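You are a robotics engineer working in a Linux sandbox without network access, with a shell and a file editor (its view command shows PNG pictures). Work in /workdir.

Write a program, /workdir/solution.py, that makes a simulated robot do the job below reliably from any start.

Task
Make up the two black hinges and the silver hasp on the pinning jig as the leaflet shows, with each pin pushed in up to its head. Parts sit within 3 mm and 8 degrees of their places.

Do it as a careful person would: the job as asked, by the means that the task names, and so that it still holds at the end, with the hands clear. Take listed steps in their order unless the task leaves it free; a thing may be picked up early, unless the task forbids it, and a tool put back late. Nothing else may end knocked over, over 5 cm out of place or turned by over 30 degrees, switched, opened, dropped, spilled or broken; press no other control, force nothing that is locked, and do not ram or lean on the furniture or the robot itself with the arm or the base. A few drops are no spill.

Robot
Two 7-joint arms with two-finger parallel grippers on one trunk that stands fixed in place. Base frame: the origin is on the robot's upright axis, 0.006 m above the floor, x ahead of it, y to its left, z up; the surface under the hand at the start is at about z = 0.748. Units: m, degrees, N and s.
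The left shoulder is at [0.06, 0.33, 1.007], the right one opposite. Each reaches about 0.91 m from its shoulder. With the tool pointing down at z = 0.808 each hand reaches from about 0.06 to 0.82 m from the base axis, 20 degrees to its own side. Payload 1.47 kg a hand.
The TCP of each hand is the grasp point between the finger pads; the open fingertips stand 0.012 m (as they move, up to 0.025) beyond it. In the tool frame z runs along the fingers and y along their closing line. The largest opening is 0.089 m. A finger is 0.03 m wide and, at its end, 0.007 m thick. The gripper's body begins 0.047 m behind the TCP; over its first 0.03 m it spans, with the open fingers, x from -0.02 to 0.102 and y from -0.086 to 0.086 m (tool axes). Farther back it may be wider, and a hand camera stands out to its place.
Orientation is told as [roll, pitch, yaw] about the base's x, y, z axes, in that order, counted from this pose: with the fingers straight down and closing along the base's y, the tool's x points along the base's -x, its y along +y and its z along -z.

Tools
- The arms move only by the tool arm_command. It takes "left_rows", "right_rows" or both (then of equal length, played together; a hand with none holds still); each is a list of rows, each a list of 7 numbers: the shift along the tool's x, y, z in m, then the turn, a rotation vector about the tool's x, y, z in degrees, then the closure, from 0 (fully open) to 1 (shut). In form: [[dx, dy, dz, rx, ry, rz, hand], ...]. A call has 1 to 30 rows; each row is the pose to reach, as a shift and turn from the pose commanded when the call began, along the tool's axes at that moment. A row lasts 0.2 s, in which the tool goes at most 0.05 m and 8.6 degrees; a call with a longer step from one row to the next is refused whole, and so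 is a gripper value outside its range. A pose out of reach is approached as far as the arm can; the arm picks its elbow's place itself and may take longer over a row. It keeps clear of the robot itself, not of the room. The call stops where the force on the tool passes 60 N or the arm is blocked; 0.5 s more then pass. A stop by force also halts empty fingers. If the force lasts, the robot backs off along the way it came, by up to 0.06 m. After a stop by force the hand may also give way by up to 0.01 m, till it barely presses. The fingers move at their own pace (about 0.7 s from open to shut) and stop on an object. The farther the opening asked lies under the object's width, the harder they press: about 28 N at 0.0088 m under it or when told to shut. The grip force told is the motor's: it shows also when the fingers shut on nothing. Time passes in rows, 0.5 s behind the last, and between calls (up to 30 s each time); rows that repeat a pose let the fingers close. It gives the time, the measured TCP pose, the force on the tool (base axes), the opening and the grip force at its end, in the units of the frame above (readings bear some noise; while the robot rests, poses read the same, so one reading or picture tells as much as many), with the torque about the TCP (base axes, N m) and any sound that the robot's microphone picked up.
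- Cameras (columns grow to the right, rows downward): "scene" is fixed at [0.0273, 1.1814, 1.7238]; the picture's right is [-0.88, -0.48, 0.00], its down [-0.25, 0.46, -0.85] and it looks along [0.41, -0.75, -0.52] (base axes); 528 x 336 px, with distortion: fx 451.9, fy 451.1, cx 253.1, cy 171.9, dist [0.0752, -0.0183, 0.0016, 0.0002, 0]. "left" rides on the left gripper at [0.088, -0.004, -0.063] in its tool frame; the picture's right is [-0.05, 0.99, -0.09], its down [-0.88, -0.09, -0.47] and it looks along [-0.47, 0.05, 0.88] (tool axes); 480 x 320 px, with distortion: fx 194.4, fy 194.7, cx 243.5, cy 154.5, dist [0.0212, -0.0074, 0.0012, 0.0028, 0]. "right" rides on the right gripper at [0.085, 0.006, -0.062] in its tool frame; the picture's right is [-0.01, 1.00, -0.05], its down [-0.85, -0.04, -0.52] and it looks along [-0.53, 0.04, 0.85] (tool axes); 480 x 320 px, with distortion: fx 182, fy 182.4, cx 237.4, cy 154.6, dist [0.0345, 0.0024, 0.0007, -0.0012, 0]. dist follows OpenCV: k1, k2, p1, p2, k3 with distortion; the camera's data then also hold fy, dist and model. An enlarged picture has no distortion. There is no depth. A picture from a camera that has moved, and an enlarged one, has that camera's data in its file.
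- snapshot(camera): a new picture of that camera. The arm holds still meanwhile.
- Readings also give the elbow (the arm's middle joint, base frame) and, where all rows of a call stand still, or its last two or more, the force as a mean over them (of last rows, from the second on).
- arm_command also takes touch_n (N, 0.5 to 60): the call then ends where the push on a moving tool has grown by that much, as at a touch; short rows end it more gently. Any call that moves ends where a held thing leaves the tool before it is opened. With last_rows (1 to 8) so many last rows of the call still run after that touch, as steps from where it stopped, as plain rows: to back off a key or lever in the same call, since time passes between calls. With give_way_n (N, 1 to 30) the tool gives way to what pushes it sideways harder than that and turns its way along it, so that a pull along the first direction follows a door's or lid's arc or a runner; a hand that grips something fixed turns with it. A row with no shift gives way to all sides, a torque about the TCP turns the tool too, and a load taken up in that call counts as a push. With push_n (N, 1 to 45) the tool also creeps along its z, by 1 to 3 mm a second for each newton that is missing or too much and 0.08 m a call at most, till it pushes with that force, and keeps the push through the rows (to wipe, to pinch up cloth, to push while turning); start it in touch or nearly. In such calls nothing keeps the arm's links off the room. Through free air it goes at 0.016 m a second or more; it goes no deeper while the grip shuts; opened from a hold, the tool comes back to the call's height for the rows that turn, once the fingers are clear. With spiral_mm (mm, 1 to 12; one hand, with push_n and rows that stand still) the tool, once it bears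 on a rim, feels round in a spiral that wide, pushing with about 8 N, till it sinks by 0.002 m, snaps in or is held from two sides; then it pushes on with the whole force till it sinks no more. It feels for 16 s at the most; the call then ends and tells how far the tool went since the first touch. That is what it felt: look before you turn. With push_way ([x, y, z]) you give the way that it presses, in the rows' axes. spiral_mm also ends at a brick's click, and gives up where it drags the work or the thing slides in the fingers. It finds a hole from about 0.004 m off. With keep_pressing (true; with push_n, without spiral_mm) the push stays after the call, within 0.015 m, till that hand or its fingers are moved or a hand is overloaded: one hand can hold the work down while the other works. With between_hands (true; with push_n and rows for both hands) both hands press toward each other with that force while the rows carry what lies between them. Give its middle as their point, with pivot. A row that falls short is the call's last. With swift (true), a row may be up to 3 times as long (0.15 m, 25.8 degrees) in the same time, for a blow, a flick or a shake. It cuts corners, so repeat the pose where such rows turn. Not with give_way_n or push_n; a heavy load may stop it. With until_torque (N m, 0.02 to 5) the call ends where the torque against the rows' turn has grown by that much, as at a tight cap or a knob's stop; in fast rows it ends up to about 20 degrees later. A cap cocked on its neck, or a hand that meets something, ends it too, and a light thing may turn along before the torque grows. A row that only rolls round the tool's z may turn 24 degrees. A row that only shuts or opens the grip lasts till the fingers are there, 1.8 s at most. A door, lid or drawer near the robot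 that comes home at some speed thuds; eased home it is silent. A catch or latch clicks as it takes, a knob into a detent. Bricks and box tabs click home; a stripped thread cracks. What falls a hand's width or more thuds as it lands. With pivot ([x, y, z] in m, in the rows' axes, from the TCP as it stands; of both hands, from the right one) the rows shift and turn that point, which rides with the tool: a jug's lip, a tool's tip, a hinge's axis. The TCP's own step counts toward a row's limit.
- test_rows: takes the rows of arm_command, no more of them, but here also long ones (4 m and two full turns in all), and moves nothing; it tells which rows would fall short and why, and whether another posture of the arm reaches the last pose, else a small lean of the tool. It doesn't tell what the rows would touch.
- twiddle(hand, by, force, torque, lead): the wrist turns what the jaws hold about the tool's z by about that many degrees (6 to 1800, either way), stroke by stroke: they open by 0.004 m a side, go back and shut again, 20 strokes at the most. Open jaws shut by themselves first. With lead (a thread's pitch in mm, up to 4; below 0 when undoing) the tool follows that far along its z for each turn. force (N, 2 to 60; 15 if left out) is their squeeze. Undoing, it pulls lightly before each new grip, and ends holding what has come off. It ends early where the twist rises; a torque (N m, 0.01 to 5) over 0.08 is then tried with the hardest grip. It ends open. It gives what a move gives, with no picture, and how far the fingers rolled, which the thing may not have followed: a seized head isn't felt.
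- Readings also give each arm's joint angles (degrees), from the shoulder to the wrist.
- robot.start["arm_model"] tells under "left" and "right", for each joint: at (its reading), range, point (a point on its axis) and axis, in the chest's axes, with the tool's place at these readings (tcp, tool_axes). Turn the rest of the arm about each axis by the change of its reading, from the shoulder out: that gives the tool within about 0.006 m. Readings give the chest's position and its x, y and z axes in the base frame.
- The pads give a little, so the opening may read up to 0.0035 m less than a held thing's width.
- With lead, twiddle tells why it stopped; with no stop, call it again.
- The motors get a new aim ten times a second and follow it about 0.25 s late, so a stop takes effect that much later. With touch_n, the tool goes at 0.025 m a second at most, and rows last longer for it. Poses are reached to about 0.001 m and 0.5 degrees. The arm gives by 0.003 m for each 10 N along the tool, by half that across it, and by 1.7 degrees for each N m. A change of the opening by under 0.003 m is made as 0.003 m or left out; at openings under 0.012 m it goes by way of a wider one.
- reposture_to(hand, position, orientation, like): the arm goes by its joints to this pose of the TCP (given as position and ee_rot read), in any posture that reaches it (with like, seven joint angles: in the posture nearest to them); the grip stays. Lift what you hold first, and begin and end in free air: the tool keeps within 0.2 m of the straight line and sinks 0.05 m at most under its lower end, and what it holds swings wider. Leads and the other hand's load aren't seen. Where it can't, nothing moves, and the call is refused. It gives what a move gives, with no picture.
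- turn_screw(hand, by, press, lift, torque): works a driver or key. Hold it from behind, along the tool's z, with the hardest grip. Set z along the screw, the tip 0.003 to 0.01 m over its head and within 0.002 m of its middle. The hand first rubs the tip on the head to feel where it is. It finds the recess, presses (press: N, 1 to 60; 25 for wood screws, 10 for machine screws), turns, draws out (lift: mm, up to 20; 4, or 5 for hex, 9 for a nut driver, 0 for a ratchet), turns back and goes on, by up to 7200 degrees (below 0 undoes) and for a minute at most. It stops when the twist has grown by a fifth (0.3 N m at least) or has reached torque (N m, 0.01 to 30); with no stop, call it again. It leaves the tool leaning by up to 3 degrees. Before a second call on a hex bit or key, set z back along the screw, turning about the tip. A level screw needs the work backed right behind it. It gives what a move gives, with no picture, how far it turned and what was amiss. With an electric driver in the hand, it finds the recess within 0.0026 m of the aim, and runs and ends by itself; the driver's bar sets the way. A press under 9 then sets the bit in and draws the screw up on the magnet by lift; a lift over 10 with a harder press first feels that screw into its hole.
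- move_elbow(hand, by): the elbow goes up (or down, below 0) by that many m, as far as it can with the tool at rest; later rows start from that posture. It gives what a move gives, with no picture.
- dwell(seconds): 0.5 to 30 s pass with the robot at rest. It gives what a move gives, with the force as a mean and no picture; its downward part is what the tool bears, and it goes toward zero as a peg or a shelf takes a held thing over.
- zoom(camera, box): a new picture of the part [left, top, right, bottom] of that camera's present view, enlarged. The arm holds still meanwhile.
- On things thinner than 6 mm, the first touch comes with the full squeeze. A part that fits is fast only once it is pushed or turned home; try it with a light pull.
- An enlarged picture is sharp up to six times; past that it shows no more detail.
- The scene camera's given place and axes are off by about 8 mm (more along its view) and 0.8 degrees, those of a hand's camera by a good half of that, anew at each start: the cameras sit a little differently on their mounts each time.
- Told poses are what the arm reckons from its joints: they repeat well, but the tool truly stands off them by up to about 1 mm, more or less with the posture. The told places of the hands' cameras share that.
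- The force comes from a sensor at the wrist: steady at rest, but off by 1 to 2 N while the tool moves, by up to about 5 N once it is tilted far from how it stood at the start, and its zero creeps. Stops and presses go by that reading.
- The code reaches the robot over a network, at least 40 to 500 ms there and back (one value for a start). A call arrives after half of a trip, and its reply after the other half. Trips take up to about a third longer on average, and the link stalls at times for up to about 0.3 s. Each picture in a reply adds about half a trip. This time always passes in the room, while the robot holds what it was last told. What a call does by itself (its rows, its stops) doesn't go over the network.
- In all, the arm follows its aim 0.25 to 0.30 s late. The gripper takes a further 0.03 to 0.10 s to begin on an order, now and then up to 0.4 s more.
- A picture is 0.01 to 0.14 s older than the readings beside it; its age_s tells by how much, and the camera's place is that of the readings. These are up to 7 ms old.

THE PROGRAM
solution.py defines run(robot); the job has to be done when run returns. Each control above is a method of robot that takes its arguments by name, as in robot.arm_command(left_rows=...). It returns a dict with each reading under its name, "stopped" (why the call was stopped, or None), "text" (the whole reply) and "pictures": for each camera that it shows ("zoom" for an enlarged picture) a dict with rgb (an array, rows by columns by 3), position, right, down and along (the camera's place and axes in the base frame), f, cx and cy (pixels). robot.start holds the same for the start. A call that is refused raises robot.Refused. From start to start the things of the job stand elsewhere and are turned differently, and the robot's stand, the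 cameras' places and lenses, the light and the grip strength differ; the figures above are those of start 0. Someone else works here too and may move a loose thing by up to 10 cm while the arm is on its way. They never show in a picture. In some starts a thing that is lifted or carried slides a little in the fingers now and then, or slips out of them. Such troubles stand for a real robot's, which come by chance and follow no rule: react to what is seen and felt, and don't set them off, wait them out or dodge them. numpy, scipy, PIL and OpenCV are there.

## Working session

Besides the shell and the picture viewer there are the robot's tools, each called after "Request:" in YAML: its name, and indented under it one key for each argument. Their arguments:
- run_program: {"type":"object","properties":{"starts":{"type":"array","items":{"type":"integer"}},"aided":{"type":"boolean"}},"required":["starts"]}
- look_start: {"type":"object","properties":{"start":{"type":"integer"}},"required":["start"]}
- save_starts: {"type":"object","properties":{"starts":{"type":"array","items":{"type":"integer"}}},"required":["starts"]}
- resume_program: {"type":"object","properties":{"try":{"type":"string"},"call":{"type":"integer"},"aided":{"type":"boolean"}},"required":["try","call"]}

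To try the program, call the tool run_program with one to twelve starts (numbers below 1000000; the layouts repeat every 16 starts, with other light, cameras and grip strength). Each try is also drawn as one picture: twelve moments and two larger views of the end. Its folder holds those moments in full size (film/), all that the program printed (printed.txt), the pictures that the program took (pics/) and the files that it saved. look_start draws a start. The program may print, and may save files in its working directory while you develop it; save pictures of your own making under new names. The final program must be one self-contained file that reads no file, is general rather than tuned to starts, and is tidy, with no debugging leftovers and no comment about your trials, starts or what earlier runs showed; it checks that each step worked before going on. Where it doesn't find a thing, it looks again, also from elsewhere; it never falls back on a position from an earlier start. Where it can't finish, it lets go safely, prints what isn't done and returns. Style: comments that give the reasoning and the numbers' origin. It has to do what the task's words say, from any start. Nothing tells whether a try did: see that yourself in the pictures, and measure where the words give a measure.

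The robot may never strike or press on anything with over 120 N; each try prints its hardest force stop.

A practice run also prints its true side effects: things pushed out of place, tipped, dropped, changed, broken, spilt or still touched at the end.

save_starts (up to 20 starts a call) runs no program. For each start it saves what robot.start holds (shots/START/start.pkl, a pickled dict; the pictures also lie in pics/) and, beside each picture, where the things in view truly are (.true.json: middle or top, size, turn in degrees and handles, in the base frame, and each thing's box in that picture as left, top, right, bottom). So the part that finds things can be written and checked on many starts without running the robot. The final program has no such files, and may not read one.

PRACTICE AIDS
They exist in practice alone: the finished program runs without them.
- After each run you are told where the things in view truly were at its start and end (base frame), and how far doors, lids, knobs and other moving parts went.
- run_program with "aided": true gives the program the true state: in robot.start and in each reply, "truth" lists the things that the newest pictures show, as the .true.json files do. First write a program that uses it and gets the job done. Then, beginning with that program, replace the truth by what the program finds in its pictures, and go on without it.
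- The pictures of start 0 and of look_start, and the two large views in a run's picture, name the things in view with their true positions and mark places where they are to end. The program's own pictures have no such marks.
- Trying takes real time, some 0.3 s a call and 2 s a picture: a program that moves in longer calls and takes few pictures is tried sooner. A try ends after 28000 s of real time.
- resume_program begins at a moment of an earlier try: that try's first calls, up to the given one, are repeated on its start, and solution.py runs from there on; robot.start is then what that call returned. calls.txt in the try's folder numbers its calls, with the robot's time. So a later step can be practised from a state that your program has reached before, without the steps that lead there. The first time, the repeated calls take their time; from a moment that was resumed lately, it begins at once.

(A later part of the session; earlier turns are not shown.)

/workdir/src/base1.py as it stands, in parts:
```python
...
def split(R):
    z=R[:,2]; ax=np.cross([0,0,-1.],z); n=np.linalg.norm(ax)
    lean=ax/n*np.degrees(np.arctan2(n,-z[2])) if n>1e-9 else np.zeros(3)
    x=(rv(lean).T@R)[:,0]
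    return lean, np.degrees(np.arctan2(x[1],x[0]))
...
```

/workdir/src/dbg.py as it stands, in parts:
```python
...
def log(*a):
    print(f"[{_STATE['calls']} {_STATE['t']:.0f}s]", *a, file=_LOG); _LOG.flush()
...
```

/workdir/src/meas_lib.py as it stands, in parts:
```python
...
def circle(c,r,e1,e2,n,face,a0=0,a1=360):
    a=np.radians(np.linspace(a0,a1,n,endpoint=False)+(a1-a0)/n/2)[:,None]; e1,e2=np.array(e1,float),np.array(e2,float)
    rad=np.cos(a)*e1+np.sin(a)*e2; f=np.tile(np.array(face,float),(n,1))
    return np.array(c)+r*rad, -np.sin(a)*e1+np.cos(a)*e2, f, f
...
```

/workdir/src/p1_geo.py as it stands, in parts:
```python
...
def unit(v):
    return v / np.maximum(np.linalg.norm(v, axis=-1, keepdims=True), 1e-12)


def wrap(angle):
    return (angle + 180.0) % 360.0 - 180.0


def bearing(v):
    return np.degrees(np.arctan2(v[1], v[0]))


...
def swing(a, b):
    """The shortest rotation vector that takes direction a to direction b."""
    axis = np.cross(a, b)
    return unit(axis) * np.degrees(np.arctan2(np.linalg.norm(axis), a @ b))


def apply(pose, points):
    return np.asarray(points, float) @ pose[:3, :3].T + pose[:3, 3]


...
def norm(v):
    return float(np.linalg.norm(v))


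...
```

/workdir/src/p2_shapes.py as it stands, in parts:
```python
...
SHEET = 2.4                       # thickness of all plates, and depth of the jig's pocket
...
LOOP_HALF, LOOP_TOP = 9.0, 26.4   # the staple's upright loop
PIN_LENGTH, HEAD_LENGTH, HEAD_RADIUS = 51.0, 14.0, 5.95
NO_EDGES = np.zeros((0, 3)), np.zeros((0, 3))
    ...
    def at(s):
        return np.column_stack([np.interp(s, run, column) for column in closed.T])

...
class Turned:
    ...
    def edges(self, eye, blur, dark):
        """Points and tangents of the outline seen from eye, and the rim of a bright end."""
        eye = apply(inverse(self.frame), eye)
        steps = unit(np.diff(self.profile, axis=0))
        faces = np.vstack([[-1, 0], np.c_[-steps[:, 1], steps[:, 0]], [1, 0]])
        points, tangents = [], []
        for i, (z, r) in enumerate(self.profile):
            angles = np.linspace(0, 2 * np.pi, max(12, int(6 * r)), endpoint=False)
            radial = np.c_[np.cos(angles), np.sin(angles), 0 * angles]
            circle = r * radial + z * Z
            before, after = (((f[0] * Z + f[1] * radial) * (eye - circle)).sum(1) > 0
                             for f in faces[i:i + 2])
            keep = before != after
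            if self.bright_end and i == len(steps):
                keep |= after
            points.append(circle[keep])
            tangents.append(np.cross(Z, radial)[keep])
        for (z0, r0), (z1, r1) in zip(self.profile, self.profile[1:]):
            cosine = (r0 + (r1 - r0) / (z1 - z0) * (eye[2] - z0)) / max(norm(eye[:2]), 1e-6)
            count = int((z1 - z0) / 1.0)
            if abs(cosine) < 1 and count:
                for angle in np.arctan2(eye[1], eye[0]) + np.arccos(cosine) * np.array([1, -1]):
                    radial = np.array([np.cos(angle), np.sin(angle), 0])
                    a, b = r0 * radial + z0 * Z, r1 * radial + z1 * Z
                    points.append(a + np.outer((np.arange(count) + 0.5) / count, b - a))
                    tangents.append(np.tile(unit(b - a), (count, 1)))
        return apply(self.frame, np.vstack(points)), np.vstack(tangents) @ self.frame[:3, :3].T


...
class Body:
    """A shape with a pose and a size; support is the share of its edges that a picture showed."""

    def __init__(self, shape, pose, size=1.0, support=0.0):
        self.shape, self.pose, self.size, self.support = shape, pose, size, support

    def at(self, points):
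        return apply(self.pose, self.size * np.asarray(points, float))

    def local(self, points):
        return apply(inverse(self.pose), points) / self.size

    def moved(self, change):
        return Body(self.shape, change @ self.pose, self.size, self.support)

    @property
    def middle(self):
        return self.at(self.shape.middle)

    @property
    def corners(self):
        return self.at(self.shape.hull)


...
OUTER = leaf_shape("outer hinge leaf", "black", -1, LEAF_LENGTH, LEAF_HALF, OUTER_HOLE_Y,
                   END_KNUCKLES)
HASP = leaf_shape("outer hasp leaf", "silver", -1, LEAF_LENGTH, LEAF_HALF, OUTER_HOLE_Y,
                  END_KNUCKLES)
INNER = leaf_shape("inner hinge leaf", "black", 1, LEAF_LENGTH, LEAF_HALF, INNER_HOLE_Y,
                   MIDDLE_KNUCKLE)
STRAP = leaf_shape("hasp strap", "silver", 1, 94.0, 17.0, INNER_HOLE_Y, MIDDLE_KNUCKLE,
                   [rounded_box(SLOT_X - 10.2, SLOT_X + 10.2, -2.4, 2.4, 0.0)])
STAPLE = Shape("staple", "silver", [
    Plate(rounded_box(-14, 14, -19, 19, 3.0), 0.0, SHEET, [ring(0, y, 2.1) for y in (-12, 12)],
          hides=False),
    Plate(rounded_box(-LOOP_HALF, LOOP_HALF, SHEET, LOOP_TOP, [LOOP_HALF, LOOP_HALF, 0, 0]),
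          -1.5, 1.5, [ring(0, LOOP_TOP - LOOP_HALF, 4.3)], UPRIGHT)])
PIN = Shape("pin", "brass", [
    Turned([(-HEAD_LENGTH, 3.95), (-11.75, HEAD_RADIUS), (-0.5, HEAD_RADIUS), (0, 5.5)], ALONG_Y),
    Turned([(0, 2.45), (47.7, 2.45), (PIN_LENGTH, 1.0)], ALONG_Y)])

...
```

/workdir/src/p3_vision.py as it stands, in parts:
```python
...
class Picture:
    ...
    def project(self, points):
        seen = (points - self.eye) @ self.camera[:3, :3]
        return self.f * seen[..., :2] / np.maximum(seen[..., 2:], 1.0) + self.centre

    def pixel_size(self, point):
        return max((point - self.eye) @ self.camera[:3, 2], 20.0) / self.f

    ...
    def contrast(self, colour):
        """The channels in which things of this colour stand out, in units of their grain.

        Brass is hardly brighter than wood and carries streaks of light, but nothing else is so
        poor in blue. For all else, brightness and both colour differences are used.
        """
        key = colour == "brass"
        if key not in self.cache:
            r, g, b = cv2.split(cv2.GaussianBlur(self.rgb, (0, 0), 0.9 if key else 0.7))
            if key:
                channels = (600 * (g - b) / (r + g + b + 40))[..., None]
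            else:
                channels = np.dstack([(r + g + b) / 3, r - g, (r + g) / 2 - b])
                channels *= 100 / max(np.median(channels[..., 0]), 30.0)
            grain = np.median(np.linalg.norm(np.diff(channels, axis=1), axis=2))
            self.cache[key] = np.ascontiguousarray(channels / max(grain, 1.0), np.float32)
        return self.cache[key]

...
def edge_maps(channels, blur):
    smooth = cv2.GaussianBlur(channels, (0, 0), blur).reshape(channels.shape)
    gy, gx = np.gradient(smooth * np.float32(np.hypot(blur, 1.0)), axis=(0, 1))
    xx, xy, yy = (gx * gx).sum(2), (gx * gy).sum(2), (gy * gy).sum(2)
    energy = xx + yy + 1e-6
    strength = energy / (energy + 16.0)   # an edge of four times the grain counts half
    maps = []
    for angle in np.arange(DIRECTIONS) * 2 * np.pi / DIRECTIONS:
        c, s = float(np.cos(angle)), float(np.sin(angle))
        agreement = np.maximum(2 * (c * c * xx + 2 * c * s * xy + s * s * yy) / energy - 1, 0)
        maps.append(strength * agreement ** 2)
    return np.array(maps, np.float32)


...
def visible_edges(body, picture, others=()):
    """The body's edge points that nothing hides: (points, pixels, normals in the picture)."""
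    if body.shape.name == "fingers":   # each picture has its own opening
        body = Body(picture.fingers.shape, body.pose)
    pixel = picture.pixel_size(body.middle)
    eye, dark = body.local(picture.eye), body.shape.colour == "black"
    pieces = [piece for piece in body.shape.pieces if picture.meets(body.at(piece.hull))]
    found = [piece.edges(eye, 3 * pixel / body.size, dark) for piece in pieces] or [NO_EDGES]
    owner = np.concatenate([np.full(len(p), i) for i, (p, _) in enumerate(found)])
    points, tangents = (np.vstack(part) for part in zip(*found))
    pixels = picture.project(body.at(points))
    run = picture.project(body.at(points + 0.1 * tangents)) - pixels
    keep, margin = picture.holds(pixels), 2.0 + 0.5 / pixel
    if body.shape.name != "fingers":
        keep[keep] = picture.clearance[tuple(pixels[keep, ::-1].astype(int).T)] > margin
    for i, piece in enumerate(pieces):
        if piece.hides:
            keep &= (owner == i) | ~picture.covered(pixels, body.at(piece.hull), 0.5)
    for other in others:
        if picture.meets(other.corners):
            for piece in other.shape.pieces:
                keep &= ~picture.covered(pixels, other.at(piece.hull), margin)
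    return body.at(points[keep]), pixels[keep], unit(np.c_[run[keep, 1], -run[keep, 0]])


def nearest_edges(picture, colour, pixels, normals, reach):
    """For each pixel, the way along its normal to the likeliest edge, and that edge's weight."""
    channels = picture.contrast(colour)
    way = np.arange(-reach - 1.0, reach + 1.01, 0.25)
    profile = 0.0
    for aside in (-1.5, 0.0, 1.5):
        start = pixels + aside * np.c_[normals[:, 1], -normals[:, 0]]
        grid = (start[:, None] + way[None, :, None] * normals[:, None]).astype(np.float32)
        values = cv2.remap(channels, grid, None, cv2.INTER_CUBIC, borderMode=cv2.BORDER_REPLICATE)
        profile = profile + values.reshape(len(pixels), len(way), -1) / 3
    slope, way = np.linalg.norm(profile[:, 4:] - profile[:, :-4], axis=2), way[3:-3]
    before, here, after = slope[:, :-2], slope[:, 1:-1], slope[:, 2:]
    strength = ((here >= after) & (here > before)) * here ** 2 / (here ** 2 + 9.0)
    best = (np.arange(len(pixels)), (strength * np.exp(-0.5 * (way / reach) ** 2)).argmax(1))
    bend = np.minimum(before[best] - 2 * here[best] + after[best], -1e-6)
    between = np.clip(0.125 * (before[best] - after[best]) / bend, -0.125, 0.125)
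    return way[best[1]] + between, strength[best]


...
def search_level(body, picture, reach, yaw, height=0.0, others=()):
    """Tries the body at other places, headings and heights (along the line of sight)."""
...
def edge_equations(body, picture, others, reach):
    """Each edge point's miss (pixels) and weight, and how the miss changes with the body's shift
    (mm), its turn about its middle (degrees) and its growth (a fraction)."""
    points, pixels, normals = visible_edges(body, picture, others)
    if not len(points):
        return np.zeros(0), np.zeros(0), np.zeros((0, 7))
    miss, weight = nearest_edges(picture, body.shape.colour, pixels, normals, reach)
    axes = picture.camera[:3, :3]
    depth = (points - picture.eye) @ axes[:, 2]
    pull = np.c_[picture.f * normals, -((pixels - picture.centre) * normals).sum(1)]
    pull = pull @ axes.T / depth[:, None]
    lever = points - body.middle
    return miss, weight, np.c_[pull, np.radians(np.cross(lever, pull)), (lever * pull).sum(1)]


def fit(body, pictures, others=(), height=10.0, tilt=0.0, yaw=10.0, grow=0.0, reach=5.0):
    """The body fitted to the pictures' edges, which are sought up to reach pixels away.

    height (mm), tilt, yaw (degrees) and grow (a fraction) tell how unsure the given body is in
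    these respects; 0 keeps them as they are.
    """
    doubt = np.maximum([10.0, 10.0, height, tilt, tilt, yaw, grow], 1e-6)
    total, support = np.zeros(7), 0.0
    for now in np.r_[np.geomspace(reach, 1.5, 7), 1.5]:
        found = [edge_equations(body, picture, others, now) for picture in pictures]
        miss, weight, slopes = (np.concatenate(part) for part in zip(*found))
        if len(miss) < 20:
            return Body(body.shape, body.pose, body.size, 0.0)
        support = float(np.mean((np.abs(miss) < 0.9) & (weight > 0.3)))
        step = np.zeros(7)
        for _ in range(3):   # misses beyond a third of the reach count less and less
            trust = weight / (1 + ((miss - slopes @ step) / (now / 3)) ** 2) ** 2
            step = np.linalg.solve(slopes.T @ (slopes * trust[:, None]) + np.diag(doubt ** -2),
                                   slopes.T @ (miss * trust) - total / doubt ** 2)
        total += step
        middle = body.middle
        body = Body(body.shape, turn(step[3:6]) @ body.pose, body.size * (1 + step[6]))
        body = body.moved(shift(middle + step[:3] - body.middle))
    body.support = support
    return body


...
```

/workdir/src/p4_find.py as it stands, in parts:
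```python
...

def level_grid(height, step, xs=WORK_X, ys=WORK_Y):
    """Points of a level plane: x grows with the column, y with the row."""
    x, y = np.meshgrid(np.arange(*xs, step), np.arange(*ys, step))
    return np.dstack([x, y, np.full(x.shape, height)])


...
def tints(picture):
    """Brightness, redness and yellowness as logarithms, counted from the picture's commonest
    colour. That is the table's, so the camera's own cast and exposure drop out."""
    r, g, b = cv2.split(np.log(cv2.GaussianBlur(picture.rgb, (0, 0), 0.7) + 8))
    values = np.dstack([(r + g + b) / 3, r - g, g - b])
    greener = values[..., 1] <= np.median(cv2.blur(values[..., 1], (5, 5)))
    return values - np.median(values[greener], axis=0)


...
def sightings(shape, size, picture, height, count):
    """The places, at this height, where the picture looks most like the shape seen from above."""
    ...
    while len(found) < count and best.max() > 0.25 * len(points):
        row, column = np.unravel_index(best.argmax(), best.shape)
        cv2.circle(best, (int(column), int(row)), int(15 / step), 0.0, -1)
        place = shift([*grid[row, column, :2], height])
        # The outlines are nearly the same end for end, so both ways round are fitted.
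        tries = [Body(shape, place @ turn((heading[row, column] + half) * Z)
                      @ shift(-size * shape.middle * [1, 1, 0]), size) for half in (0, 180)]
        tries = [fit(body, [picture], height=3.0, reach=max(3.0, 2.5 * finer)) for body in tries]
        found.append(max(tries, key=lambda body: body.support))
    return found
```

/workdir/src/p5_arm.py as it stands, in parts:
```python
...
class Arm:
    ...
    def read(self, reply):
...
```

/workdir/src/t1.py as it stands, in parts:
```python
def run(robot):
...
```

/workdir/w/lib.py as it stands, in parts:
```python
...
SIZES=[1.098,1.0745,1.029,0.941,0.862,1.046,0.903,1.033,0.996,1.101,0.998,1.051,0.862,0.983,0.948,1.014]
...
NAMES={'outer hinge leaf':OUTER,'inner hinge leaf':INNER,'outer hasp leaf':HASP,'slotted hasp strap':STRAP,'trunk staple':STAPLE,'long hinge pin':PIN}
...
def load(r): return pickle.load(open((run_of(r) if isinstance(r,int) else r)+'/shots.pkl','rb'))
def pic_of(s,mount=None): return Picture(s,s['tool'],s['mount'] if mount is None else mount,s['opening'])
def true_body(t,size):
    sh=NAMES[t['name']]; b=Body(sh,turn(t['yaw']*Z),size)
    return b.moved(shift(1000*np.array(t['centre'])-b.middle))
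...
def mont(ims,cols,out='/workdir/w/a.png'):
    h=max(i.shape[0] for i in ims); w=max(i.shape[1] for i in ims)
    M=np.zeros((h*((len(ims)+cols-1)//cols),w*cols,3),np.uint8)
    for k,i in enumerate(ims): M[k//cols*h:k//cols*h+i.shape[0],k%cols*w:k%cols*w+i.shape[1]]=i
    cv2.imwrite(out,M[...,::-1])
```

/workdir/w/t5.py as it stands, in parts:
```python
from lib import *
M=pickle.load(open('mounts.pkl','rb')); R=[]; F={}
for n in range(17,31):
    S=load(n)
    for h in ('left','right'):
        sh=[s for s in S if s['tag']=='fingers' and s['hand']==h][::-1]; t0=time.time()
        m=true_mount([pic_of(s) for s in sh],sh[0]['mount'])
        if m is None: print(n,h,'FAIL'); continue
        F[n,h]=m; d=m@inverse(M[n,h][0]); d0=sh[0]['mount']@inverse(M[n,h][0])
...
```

View /workdir/w/a.png

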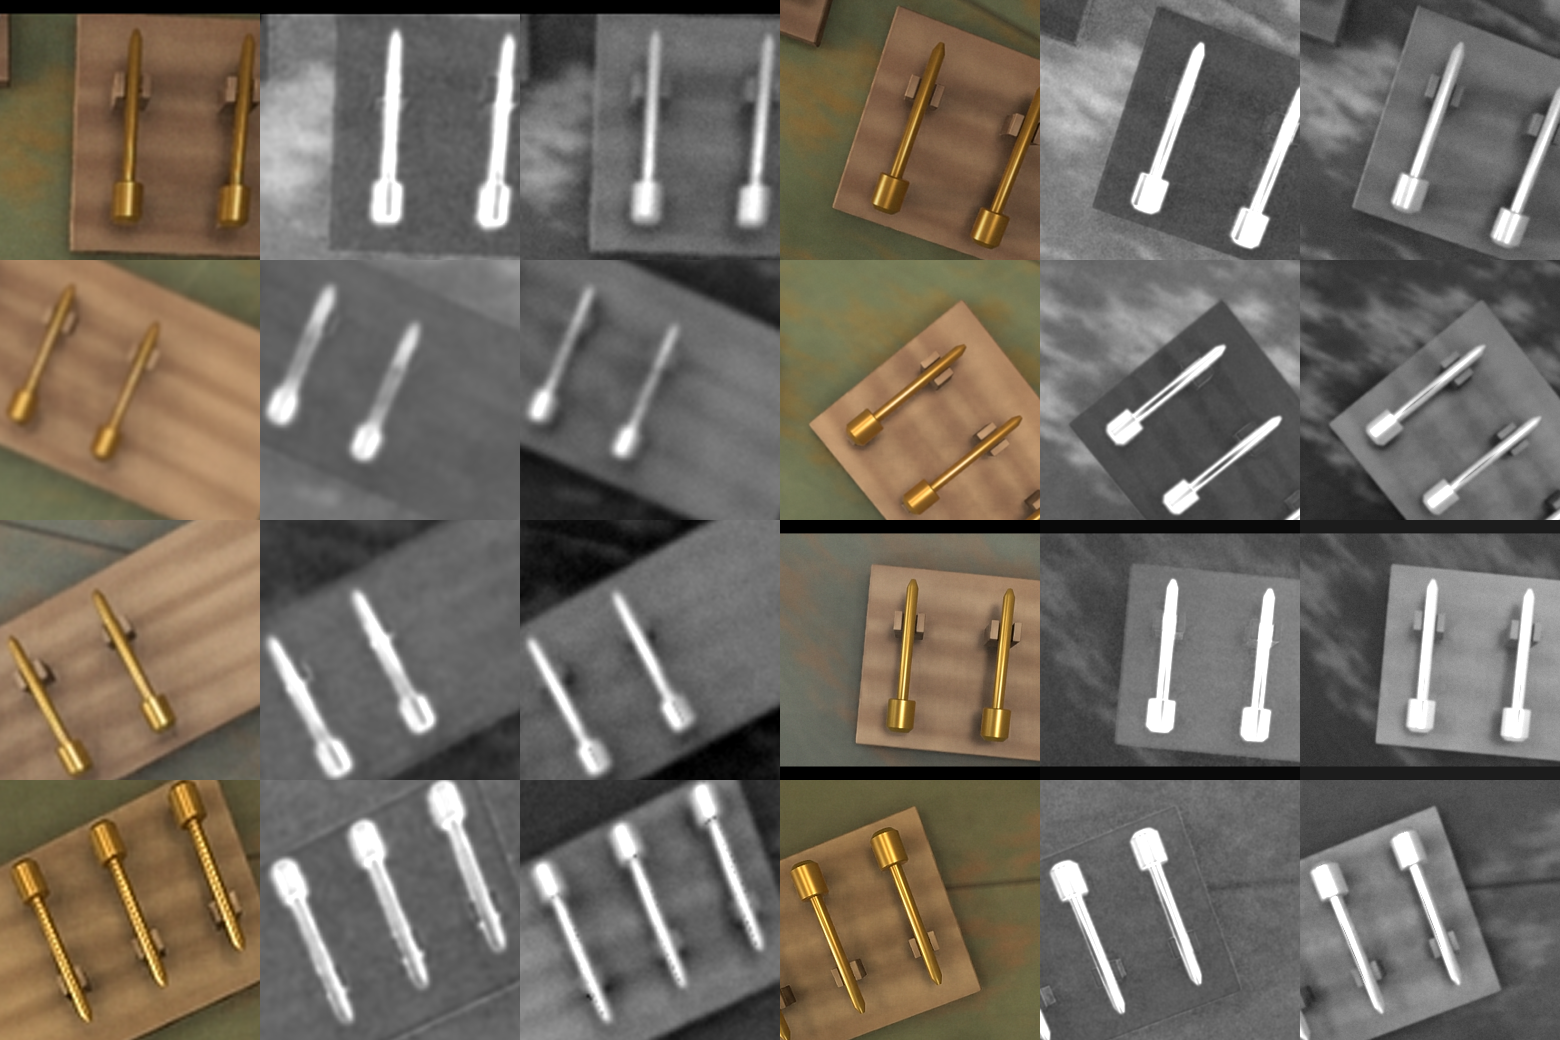

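```bash
cd /workdir; python - <<'E'
s=open('src/p2_shapes.py').read()
s=s.replace('''        return apply(self.frame, np.vstack(points)), np.vstack(tangents) @ self.frame[:3, :3].T
''','''        points, tangents = np.vstack(points), np.vstack(tangents)
        outward = points - Z * self.profile[[0, -1], 0].mean()
        tangents *= np.sign((np.cross(tangents, eye - points) * outward).sum(1, keepdims=True))
        return apply(self.frame, points), tangents @ self.frame[:3, :3].T
''')
s=s.replace('"""Points and tangents of the outline seen from eye, and the rim of a bright end."""','"""Points and anticlockwise tangents of the outline seen from eye, and of a bright end."""')
open('src/p2_shapes.py','w').write(s)
s=open('src/p3_vision.py').read()
s=s.replace('(600 * (g - b) / (r + g + b + 40))','(600 * (0.3 * r + 0.7 * g - b) / (r + g + b + 60))')
s=s.replace('''        maps.append(strength * agreement ** 2)
''','''        if channels.shape[2] == 1:   # brass: the one channel must fall on the way out
            agreement *= c * gx[..., 0] + s * gy[..., 0] < 0
        maps.append(strength * agreement ** 2)
''')
s=s.replace('unit(np.c_[run[keep, 1], -run[keep, 0]])','unit(np.c_[-run[keep, 1], run[keep, 0]])')
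s=s.replace('(points, pixels, normals in the picture)','(points, pixels, outward normals there)')
a=s.index('    profile = 0.0\n'); b=s.index('    best = (np.arange')
s=s[:a]+'''    lines = []
    for aside in (-1.5, 0.0, 1.5):
        start = pixels + aside * np.c_[normals[:, 1], -normals[:, 0]]
        grid = (start[:, None] + way[None, :, None] * normals[:, None]).astype(np.float32)
        values = cv2.remap(channels, grid, None, cv2.INTER_CUBIC, borderMode=cv2.BORDER_REPLICATE)
        lines.append(values.reshape(len(pixels), len(way), -1))
    profile = sum(lines) / 3
    fall, way = profile[:, :-4] - profile[:, 4:], way[3:-3]
    slope = np.maximum(fall[..., 0], 0) if colour == "brass" else np.linalg.norm(fall, axis=2)
    before, here, after = slope[:, :-2], slope[:, 1:-1], slope[:, 2:]
    crosswise = np.linalg.norm(lines[2] - lines[0], axis=2)[:, 3:-3] / 3
    strength = ((here >= after) & (here > before) & (here > 1.5 * crosswise)) * here ** 2
    strength /= here ** 2 + max(9.0, 0.1 * np.median(here.max(1)) ** 2)
'''+s[b:]
open('src/p3_vision.py','w').write(s)
s=open('src/p4_find.py').read()
s=s.replace('''        found.append(max(tries, key=lambda body: body.support))
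    return found

''','''        found.append(judged(max(tries, key=lambda body: body.support), picture))
    return found


def judged(body, picture):
    """The sighting with less support where it is cut off or has the wrong colour, and an outer
    leaf named by its brightness."""
    if body.shape is PIN:
        spots = [[0, y, 0] for y in (-10, -7, -4, 10, 25, 40)]
    else:
        spots = [[body.shape.middle[0] + x, y, SHEET] for x in (-6, 6) for y in (-7, 7)]
    columns, rows = np.clip(picture.project(body.at(spots)), 0, picture.limit).astype(int).T
    brightness = np.median(tints(picture)[rows, columns, 0])
    r, g, b = np.median(picture.rgb[rows, columns], axis=0) + 8
    # Red over blue is about 1 for steel, whatever the camera's cast, 2 for wood, more for brass.
    coloured = r / b > 1.5 if body.shape is PIN else r / b < 1.45 and g / b < 1.3
    columns, rows = np.clip(picture.project(body.corners), 0, picture.limit).astype(int).T
    shown = np.mean(picture.clearance[rows, columns] > 2)
    # Seen from straight above, flat faces mirror the light, so that black ones are as bright as
    # the table and silver ones 2.5 times that; from 30 degrees aside both are half as bright.
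    slant = norm(swing(picture.eye - body.middle, Z))
    silver = brightness > np.interp(slant, [5, 30], [0.4, -0.15])
    shape = (HASP if silver else OUTER) if body.shape in (OUTER, HASP) else body.shape
    if shape in (INNER, STRAP, STAPLE):
        coloured &= silver == (shape.colour == "silver")
    return Body(shape, body.pose, body.size,
                body.support * (0.5 + 0.5 * shown) * (1.0 if coloured else 0.7))


def find_parts(pictures, shapes, size, table, loose=False):
    """The likeliest sightings of these shapes, best first. Parts lie at the height of their
    rests; loose ones are sought at the heights of the table and the boards too."""
    found = []
    for picture, shape in itertools.product(pictures, {OUTER if s is HASP else s for s in shapes}):
        for height in (0.0, 12.0, 24.0, 34.0) if loose else [REST_HEIGHT[shape]]:
            found += sightings(shape, size, picture, table + height * size, 2 if loose else 4)
    kept = []
    for body in sorted(found, key=lambda body: -body.support):
        if body.support > 0.55 and not any(body.overlaps(other) for other in kept):
            kept.append(body)
    return kept

''')
s=s.replace('''

def level_grid''','''REST_HEIGHT = {OUTER: 23.0, INNER: 23.0, STRAP: 23.0, PIN: 26.0, STAPLE: 3.0}   # over the table


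def level_grid''',1)
s=s.replace('''    r, g, b = cv2.split(np.log(cv2.GaussianBlur(picture.rgb, (0, 0), 0.7) + 8))
    values = np.dstack([(r + g + b) / 3, r - g, g - b])
    greener = values[..., 1] <= np.median(cv2.blur(values[..., 1], (5, 5)))
    return values - np.median(values[greener], axis=0)
''','''    if "tints" not in picture.cache:
        r, g, b = cv2.split(np.log(cv2.GaussianBlur(picture.rgb, (0, 0), 0.7) + 8))
        values = np.dstack([(r + g + b) / 3, r - g, g - b])
        greener = values[..., 1] <= np.median(values[..., 1])
        picture.cache["tints"] = values - np.median(values[greener], axis=0)
    return picture.cache["tints"]
''')
open('src/p4_find.py','w').write(s)
s=open('src/p2_shapes.py').read()
s=s.replace('''    @property
    def middle(self):
        return self.at''','''    def covers(self, point, margin):
        """Whether the point lies within the margin of the body, as seen from above."""
        half = np.ptp(self.shape.hull, axis=0) / 2 + margin / self.size
        return bool((np.abs(self.local(point) - self.shape.middle) < half)[:2].all())

    def overlaps(self, other):
        return self.covers(other.middle, 8.0) or other.covers(self.middle, 8.0)

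    @property
    def middle(self):
        return self.at''')
open('src/p2_shapes.py','w').write(s)
E
cd w; cat > t9.py <<'E'
from lib import *
F=pickle.load(open('fmounts.pkl','rb')); J=pickle.load(open('jigs.pkl','rb'))
for n in range(int(sys.argv[1]),31,2):
    S=load(n); size=J[n][1]; table=J[n][0][2,3]-32*size; t0=time.time()
    T={}
    for s in S[:11]:
        for t in s['truth']:
            if t['name'] in NAMES: T[t['name'],tuple(t['centre'])]=true_body(t,SIZES[n%16])
    K=find_parts([pic_of(s,F[n,s['hand']]) for s in S if s['tag']=='survey'],NAMES.values(),size,table)
    line=''
    for b in K:
        t=min(T.values(),key=lambda t:norm(t.middle-b.middle)); dy=abs(wrap(bearing(b.pose[:3,0])-bearing(t.pose[:3,0])))
        ok=t.shape is b.shape and norm(b.middle-t.middle)<14 and (dy<8 or b.shape is STAPLE and dy>172)
        line+=' %s%.2f%s'%(b.shape.name[0],b.support,'(%.0f)'%norm(b.middle-t.middle) if ok else 'FALSE')
    print(n,len(T),line,'%.0f s'%(time.time()-t0))
E
python t9.py 17 & python t9.py 18; wait
```

```text
18 10  i0.98(1) o0.97(2) h0.96(3) i0.95(2) p0.88(3) p0.87(3) s0.86(6) p0.82(3) o0.77(4) p0.57FALSE p0.57FALSE 10 s
20 10  p0.96(2) i0.95(4) o0.94(3) i0.94(2) o0.93(2) p0.92(2) p0.91(1) h0.87(2) s0.86(4) o0.84(2) p0.60FALSE p0.59FALSE 11 s
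22 10  o0.98(4) i0.98(5) i0.97(6) o0.96(5) h0.89(4) o0.79(2) s0.77(4) p0.75(5) p0.73(6) p0.68FALSE p0.67FALSE p0.66(7) p0.61FALSE 11 s
24 10  i0.99(2) o0.96(3) i0.96(4) p0.95(4) h0.95(3) o0.93(2) s0.88(7) p0.88(3) o0.88(4) p0.86(4) 11 s
26 10  i0.99(3) i0.97(2) o0.96(2) o0.94(3) p0.90(1) h0.90(3) o0.90(1) s0.88(2) p0.86(3) p0.84(1) 10 s
28 10  o0.99(3) i0.98(3) i0.97(4) o0.96(6) p0.95(5) p0.93(5) h0.93(2) o0.89(1) p0.87(5) s0.86(2) p0.68FALSE p0.65FALSE p0.60FALSE h0.60FALSE 10 s
30 10  i0.99(2) o0.98(4) h0.96(3) o0.96(1) i0.95(2) s0.87(4) o0.81(4) p0.80(3) p0.64(1) p0.63(2) p0.59FALSE p0.57FALSE 11 s
17 10  i1.00(2) o0.99(2) i0.99(2) o0.96(1) h0.96(1) p0.96(2) s0.94(4) p0.93(3) p0.90(2) o0.85(2) h0.59FALSE 13 s
19 10  o0.99(1) i0.99(2) o0.95(2) i0.94(2) h0.92(2) o0.86(2) p0.85(5) s0.80(4) p0.73(4) p0.70(5) 12 s
21 10  o0.99(4) i0.99(3) i0.97(2) o0.95(4) p0.93(3) h0.92(3) o0.90(3) s0.87(6) p0.84(2) p0.84(2) p0.71FALSE h0.65FALSE p0.57FALSE 12 s
23 10  i0.98(2) i0.97(2) o0.95(2) o0.93(2) p0.93(1) s0.89(4) h0.87(3) p0.86(3) p0.84(2) o0.80(2) o0.58FALSE 12 s
25 10  o0.99(2) o0.99(3) o0.99(1) i0.98(4) h0.98(4) i0.98(4) s0.96(8) p0.95(5) p0.95(4) p0.95(5) 14 s
27 10  i0.99(2) i0.98(1) p0.97(2) p0.97(1) o0.96(1) o0.96(2) p0.95(1) h0.94(2) o0.93(2) s0.88(2) p0.64FALSE 10 s
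29 10  i0.99(2) h0.98(3) o0.98(3) o0.97(2) i0.96(1) o0.90(2) p0.86(3) s0.82(8) p0.81(3) p0.77(4) p0.64FALSE p0.62FALSE h0.55FALSE 11 s
```

```bash
cd /workdir; python - <<'E'
s=open('src/p4_find.py').read()
a=s.index('def judged'); b=s.index('def find_parts')
s=s[:a]+'''def judged(body, picture):
    """The sighting with less support where it is cut off or has the wrong colour, and an outer
    leaf named by its brightness."""
    def sample(values, points):
        columns, rows = np.clip(picture.project(points) + 0.5, 0, picture.limit).astype(int).T
        return values[rows, columns]

    shape = body.shape
    if shape is PIN:   # yellower than both sides, at the head and along the shank
        left, own, right = (sample(tints(picture), body.at([[x, y, 0] for y in (-9, -5, 15, 30)]))
                            @ [0, 0.3, 1] for x in (-11, 0, 11))
        coloured = np.sort(own - np.maximum(left, right))[1] > 0.1
    else:
        spots = body.at([[shape.middle[0] + x, y, SHEET] for x in (-6, 6) for y in (-7, 7)])
        r, g, b = np.median(sample(picture.rgb, spots), axis=0) + 8
        # Seen from straight above, flat faces mirror the light: black ones are then as bright as
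        # the table and silver ones 2.5 times that. From 30 degrees aside both are half as bright.
        slant = norm(swing(picture.eye - body.middle, Z))
        brightness = np.median(sample(tints(picture), spots)[:, 0])
        silver = brightness > np.interp(slant, [5, 30], [0.4, -0.15])
        if shape in (OUTER, HASP):
            shape = HASP if silver else OUTER
        # Steel is grey but for the camera's cast; wood has about twice as much red as blue.
        coloured = r / b < 1.45 and g / b < 1.3 and silver == (shape.colour == "silver")
    shown = np.mean(sample(picture.clearance, body.corners) > 2)
    return Body(shape, body.pose, body.size,
                body.support * (0.5 + 0.5 * shown) * (1.0 if coloured else 0.7))


'''+s[b:]
open('src/p4_find.py','w').write(s)
E
cd w; python t9.py 17 | grep -o '^[0-9]* \|p0[^ ]*' | tr '\n' ' ' & python t9.py 18 | grep -o '^[0-9]* \|p0[^ ]*' | tr '\n' ' '; wait; echo
cat > t12.py <<'E'
from lib import *
F=pickle.load(open('fmounts.pkl','rb')); R={}; ims=[]
for n in range(17,31):
    for i,s in enumerate(load(n)):
        if s['tag'] in ('cal','part'):
            pic=pic_of(s,F[n,s['hand']]); t=true_body(s['thing'],SIZES[n%16])
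            b=search_level(t,pic,5,3); b=fit(b,[pic]); 
            if b.support<0.5: print(n,i,b.support); continue
            P,px,nr=visible_edges(b,pic); m,w=nearest_edges(pic,b.shape.colour,px,nr,2)
            R.setdefault(b.shape.name,[]).append([*(t.local(b.middle)-t.shape.middle),b.support,np.median(m[w>.3]),np.median(m[w>.3])*pic.pixel_size(b.middle)])
for k,v in R.items(): print(k,len(v),np.mean(v,0),np.std(v,0),np.min(v,0)[3])
E
python t12.py
```

```text
18  p0.88(3) p0.87(3) p0.82(3) 20  p0.67(2) p0.65(3) p0.64(1) p0.59FALSE p0.59FALSE 22  p0.75(5) p0.73(6) p0.70FALSE p0.68FALSE p0.67FALSE p0.66(7) 24  p0.95(4) p0.88(3) p0.86(4) 26  p0.90(1) p0.86(3) p0.84(1) 28  p0.95(5) p0.93(5) p0.87(5) p0.60FALSE 30  p0.80(3) p0.64(1) p0.63(2) p0.60FALSE p0.57FALSE 17  p0.96(2) p0.93(3) p0.90(2) 19  p0.82(5) p0.73(4) p0.70(5) 21  p0.93(3) p0.84(2) p0.84(2) p0.57FALSE 23  p0.93(1) p0.86(3) p0.84(2) 25  p0.95(5) p0.95(4) p0.95(5) 27  p0.97(1) p0.97(2) p0.95(1) p0.64FALSE 29  p0.86(3) p0.81(3) p0.77(4) p0.64FALSE p0.62FALSE 
27 27 0.05241935483870968
outer hinge leaf 70 [-0.03 -0.15 -0.42  0.94  0.    0.  ] [0.74 0.53 0.67 0.02 0.02 0.01] 0.885593220338983
pin 16 [-0.38 -0.42 -4.53  0.87 -0.08 -0.03] [0.54 0.81 2.71 0.07 0.09 0.03] 0.673202614379085
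outer hasp leaf 14 [-0.   -0.12  0.58  0.73  0.03  0.01] [0.91 0.65 0.93 0.04 0.01 0.  ] 0.6680851063829787
inner hinge leaf 70 [-0.26 -0.2  -0.04  0.96 -0.03 -0.01] [0.67 0.93 0.83 0.02 0.02 0.01] 0.8634146341463415
hasp strap 14 [-0.45 -0.32  0.65  0.89  0.1   0.03] [0.78 0.79 0.94 0.04 0.03 0.01] 0.8144654088050315
staple 13 [0.26 0.25 1.33 0.76 0.07 0.02] [0.84 1.06 1.09 0.03 0.04 0.01] 0.7068273092369478
```

```bash
cd /workdir/w; cat >> lib.py <<'E'
def crop(pic,bodies,size=400,margin=1.15,others=(),text=None,gamma=0.8,wide=1.0):
    px=pic.project(bodies[0].corners); c=(px.min(0)+px.max(0))/2; k=size/(np.ptp(px,axis=0)/[wide,1]).max()/margin
    A=np.array([[k,0,size*wide/2-c[0]*k],[0,k,size/2-c[1]*k]])
    im=cv2.warpAffine((255*(pic.rgb/255)**gamma).astype(np.uint8),A,(int(size*wide),size),flags=cv2.INTER_CUBIC)
    for j,b in enumerate(bodies):
        _,px,nr=visible_edges(b,pic,others)
        if not len(px): continue
        m,w=nearest_edges(pic,b.shape.colour,px,nr,1.5)
        for p,g in zip(px,(np.abs(m)<0.9)&(w>0.3)): cv2.circle(im,tuple(np.round((A@[*p,1])*16).astype(int)),14,[(0,255,255),(255,255,0),(255,0,255)][j%3] if g else (255,0,0),-1,cv2.LINE_AA,4)
    if text: cv2.putText(im,text,(4,16),0,0.5,(255,255,0))
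    return im
E
cat > t13.py <<'E'
from lib import *
F=pickle.load(open('fmounts.pkl','rb')); ims=[]; k=0
for n in (17,18,20,22,23,25,30,26):
    for i,s in enumerate(load(n)):
        if s['tag']=='part' and ('pin' in s['thing']['name'] or n in (20,22) and s['thing']['name'] in ('outer hasp leaf','trunk staple')):
            pic=pic_of(s,F[n,s['hand']]); t=true_body(s['thing'],SIZES[n%16])
            b=search_level(t,pic,5,3); b=fit(b,[pic],height=0); b2=fit(b,[pic])
            ims.append(crop(pic,[b],text=f"{n} {b2.middle[2]-t.middle[2]:.1f} {s['thing']['size'][1]*1000/t.size:.1f}"))
mont(ims[:12],4)
E
python t13.py
```

```text
(no output)
```

View /workdir/w/a.png

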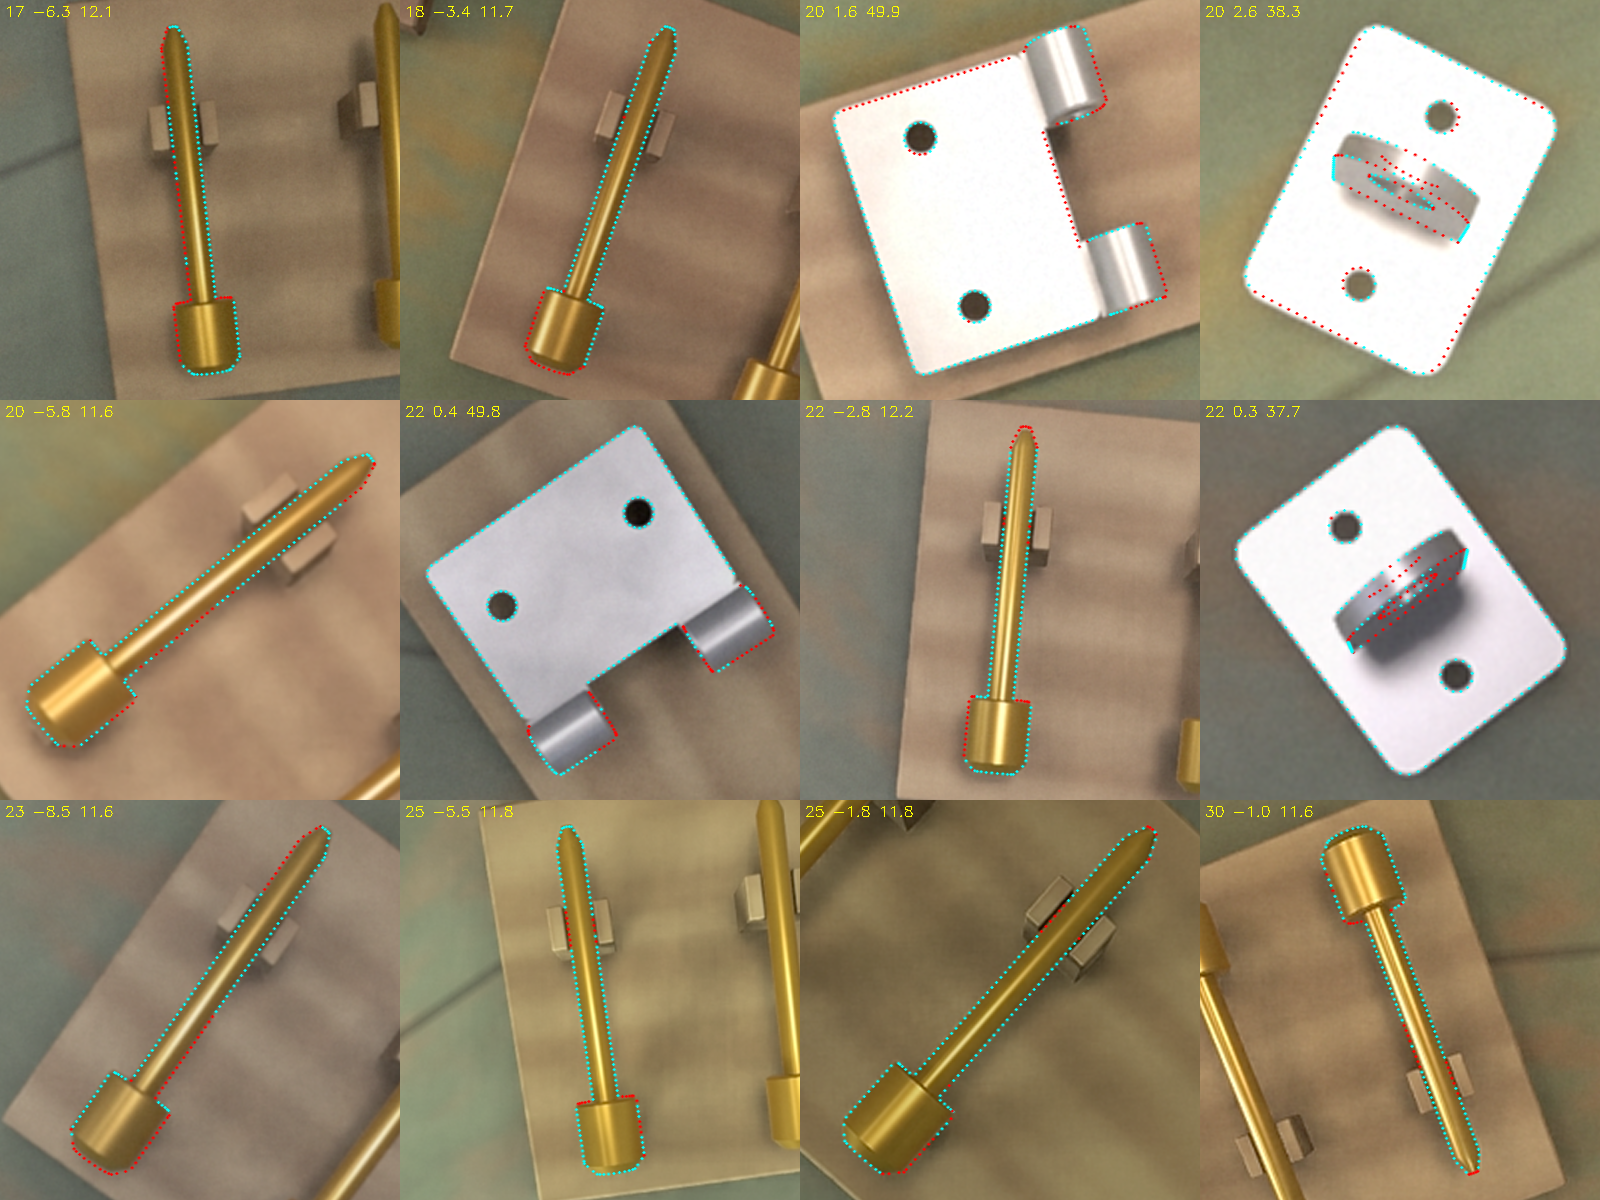

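```bash
cd /workdir/w; cat > t14.py <<'E'
from lib import *
F=pickle.load(open('fmounts.pkl','rb')); R=[]
for n in range(17,31):
    for i,s in enumerate(load(n)):
        if s['tag']=='part' and 'pin' in s['thing']['name']:
            pic=pic_of(s,F[n,s['hand']]); t=true_body(s['thing'],SIZES[n%16])
            b=search_level(t,pic,5,3); b=fit(b,[pic],height=0)
            P,px,nr=visible_edges(b,pic); m,w=nearest_edges(pic,'brass',px,nr,4); m*=pic.pixel_size(b.middle)/b.size; l=b.local(P)
            ax=unit(pic.project(b.at([0,50,0]))-pic.project(b.at([0,0,0]))); a=nr@ax; y=l[:,1]
            f=lambda sel:np.mean(m[sel&(w>.3)])
            R.append([f((abs(a)<.2)&(y<0)),f((abs(a)<.2)&(y>2)&(y<20)),f((abs(a)<.2)&(y>35)&(y<45)),f((a<-.9)&(y<-10))+f((a>.9)&(y<2)),f((a<-.9)&(y<-10))+f((a>.8)&(y>50)),f((a>.2)&(a<.6)&(y>47)),s['thing']['size'][0]*1000/t.size,s['thing']['tilt']])
            print(n,np.array(R[-1]))
print('headR shaft1 shaft2 headlen total cone',np.nanmean(R,0))
E
python t14.py 2>/dev/null
```

```text
17 [-0.2  -0.16 -0.12 -0.53  0.05 -0.18 12.1  90.  ]
18 [-0.22 -0.04 -0.09 -0.6  -0.61 -0.12 11.66 90.  ]
19 [-0.15  0.21  0.22 -0.79  0.   -0.02 11.69 90.  ]
20 [-0.18 -0.19  0.04 -0.27 -0.34 -0.25 11.6  90.  ]
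21 [-0.16 -0.02 -0.02 -0.17  0.1  -0.01 12.43 90.  ]
22 [-0.26 -0.05 -0.04 -0.45 -0.92 -0.47 12.18 91.  ]
23 [-0.28 -0.19 -0.15 -0.65 -0.58 -0.16 11.62 90.  ]
24 [-0.24 -0.09  0.02 -0.63 -0.84 -0.18 12.05 91.  ]
25 [-0.18 -0.1  -0.01 -0.38  0.13 -0.03 11.81 90.  ]
25 [-0.21 -0.1  -0.02 -0.16 -0.48 -0.2  11.81 90.  ]
26 [-0.18 -0.16  0.06 -0.5   0.02 -0.09 12.02 90.  ]
27 [-0.2  -0.15 -0.14 -0.31 -0.44 -0.13 12.37 90.  ]
28 [-0.24 -0.22 -0.09 -0.39 -0.33 -0.18 11.6  91.  ]
29 [-0.27 -0.2  -0.21 -0.44 -0.69 -0.23 12.21 90.  ]
29 [-0.22 -0.1  -0.17 -0.28 -0.51 -0.21 12.21 90.  ]
30 [-0.17  0.13  0.16 -0.68 -0.43 -0.13 11.6  90.  ]
headR shaft1 shaft2 headlen total cone [-0.21 -0.09 -0.04 -0.45 -0.37 -0.16 11.93 90.19]
```

```bash
cd /workdir; python - <<'E'
s=open('src/p2_shapes.py').read()
s=s.replace('51.0, 14.0, 5.95','51.0, 13.7, 5.8').replace('(-HEAD_LENGTH, 3.95), (-11.75, HEAD_RADIUS), (-0.5, HEAD_RADIUS), (0, 5.5)','(-HEAD_LENGTH, 3.85), (-11.6, HEAD_RADIUS), (-0.5, HEAD_RADIUS), (0, 5.3)').replace('(0, 2.45), (47.7, 2.45)','(0, 2.45), (47.4, 2.45)')
open('src/p2_shapes.py','w').write(s)
s=open('src/p3_vision.py').read()
s=s.replace('''(mm), its turn about its middle (degrees) and its growth (a fraction)."""''','''(mm), its turn about its middle (degrees), its growth (a fraction) and its glare (pixels):
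    a bright face spreads over all its edges, into its holes as well as outwards."""''')
s=s.replace('np.zeros((0, 7))','np.zeros((0, 8))')
s=s.replace('''    return miss, weight, np.c_[pull, np.radians(np.cross(lever, pull)), (lever * pull).sum(1)]''','''    return miss, weight, np.c_[pull, np.radians(np.cross(lever, pull)), (lever * pull).sum(1),
                               np.ones(len(miss))]''')
s=s.replace('tilt, tilt, yaw, grow]','tilt, tilt, yaw, grow, 0.3]').replace('np.zeros(7), 0.0','np.zeros(8), 0.0').replace('step = np.zeros(7)','step = np.zeros(8)')
s=s.replace('''        support = float(np.mean((np.abs(miss) < 0.9) & (weight > 0.3)))
''','''        miss = miss - total[7]
        near = np.maximum(0.9, 0.25 * np.linalg.norm(slopes[:, :3], axis=1))   # pixels, or 0.25 mm
        support = float(np.mean((np.abs(miss) < near) & (weight > 0.3)))
''')
s=s.replace('''    for now in np.r_[np.geomspace(reach, 1.5, 7), 1.5]:''','''    least = max(1.5, 0.5 / min(picture.pixel_size(body.middle) for picture in pictures))
    for now in np.r_[np.geomspace(max(reach, 1.5 * least), least, 7), least]:''')
s=s.replace('0.1 * np.median(here.max(1)) ** 2','0.04 * np.median(here.max(1)) ** 2')
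open('src/p3_vision.py','w').write(s)
s=open('src/p4_find.py').read()
s=s.replace("coloured = np.sort(own - np.maximum(left, right))[1] > 0.1","excess = own - np.maximum(left, right)\n        coloured = excess[:2].mean() > 0.1 and excess[2:].mean() > 0.0 and own.mean() > 0.12")
open('src/p4_find.py','w').write(s)
E
cd w; python t5.py; python t12.py;  python t9.py 17 > o1.txt & python t9.py 18 > o2.txt; wait; cat o1.txt o2.txt |  grep -o '^[0-9]* \|p0[^ ]*\|[a-z]0.[0-9]*FALSE' | tr '\n' ' '
```

```text
[ 0.18 -0.01 -0.21  0.01 -0.09 -0.11  0.   -0.1  -0.06  0.51]
[0.46 0.31 0.62 0.14 0.25 0.22 0.2  0.27 0.3  0.06]
[1.18 0.57 1.86 0.25 0.73 0.48 0.43 0.79 0.67 0.67]
27 27 0.05241935483870968
outer hinge leaf 70 [-0.01 -0.11 -0.37  0.95 -0.01 -0.  ] [0.73 0.51 0.69 0.02 0.08 0.02] 0.8813559322033898
pin 16 [-0.36 -0.19  0.17  0.94 -0.25 -0.08] [0.57 0.85 0.99 0.03 0.28 0.09] 0.881578947368421
outer hasp leaf 14 [-0.06 -0.06  0.    0.84  0.21  0.07] [0.89 0.62 0.75 0.06 0.11 0.04] 0.7307692307692307
inner hinge leaf 70 [-0.27 -0.19  0.26  0.97 -0.14 -0.04] [0.69 0.92 0.88 0.02 0.08 0.02] 0.8926829268292683
hasp strap 14 [-0.43 -0.24  0.09  0.93  0.22  0.07] [0.77 0.74 0.74 0.03 0.1  0.04] 0.8714733542319749
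staple 13 [0.29 0.2  0.64 0.8  0.19 0.06] [0.85 1.12 0.86 0.03 0.14 0.04] 0.7408906882591093
17  p0.98(1) p0.95(2) p0.95(2) h0.59FALSE p0.58FALSE 19  p0.93(3) p0.86(4) p0.86(5) h0.59FALSE 21  p0.96(3) p0.95(2) p0.93(2) h0.63FALSE p0.57FALSE h0.56FALSE 23  p0.95(1) p0.92(2) p0.88(3) o0.57FALSE s0.57FALSE 25  p0.96(5) p0.96(5) p0.90(4) h0.59FALSE h0.55FALSE 27  p0.97(1) p0.97(2) p0.96(1) p0.69FALSE p0.67FALSE p0.65FALSE p0.62FALSE p0.56FALSE p0.55FALSE 29  p0.90(4) p0.85(4) p0.84(3) h0.68FALSE p0.66FALSE p0.63FALSE 18  p0.95(1) p0.89(2) p0.89(3) 20  p0.98(2) p0.82(1) p0.66(2) 22  p0.86(6) p0.84(5) p0.81(6) p0.68FALSE p0.68FALSE p0.67FALSE p0.67FALSE p0.65FALSE h0.60FALSE 24  p0.96(3) p0.93(3) p0.93(3) 26  p0.89(1) p0.88(1) p0.87(2) p0.59FALSE p0.57FALSE 28  p0.95(6) p0.95(5) p0.89(5) p0.58FALSE h0.55FALSE 30  p0.88(2) p0.86(2) p0.77(2) p0.57FALSE 
```

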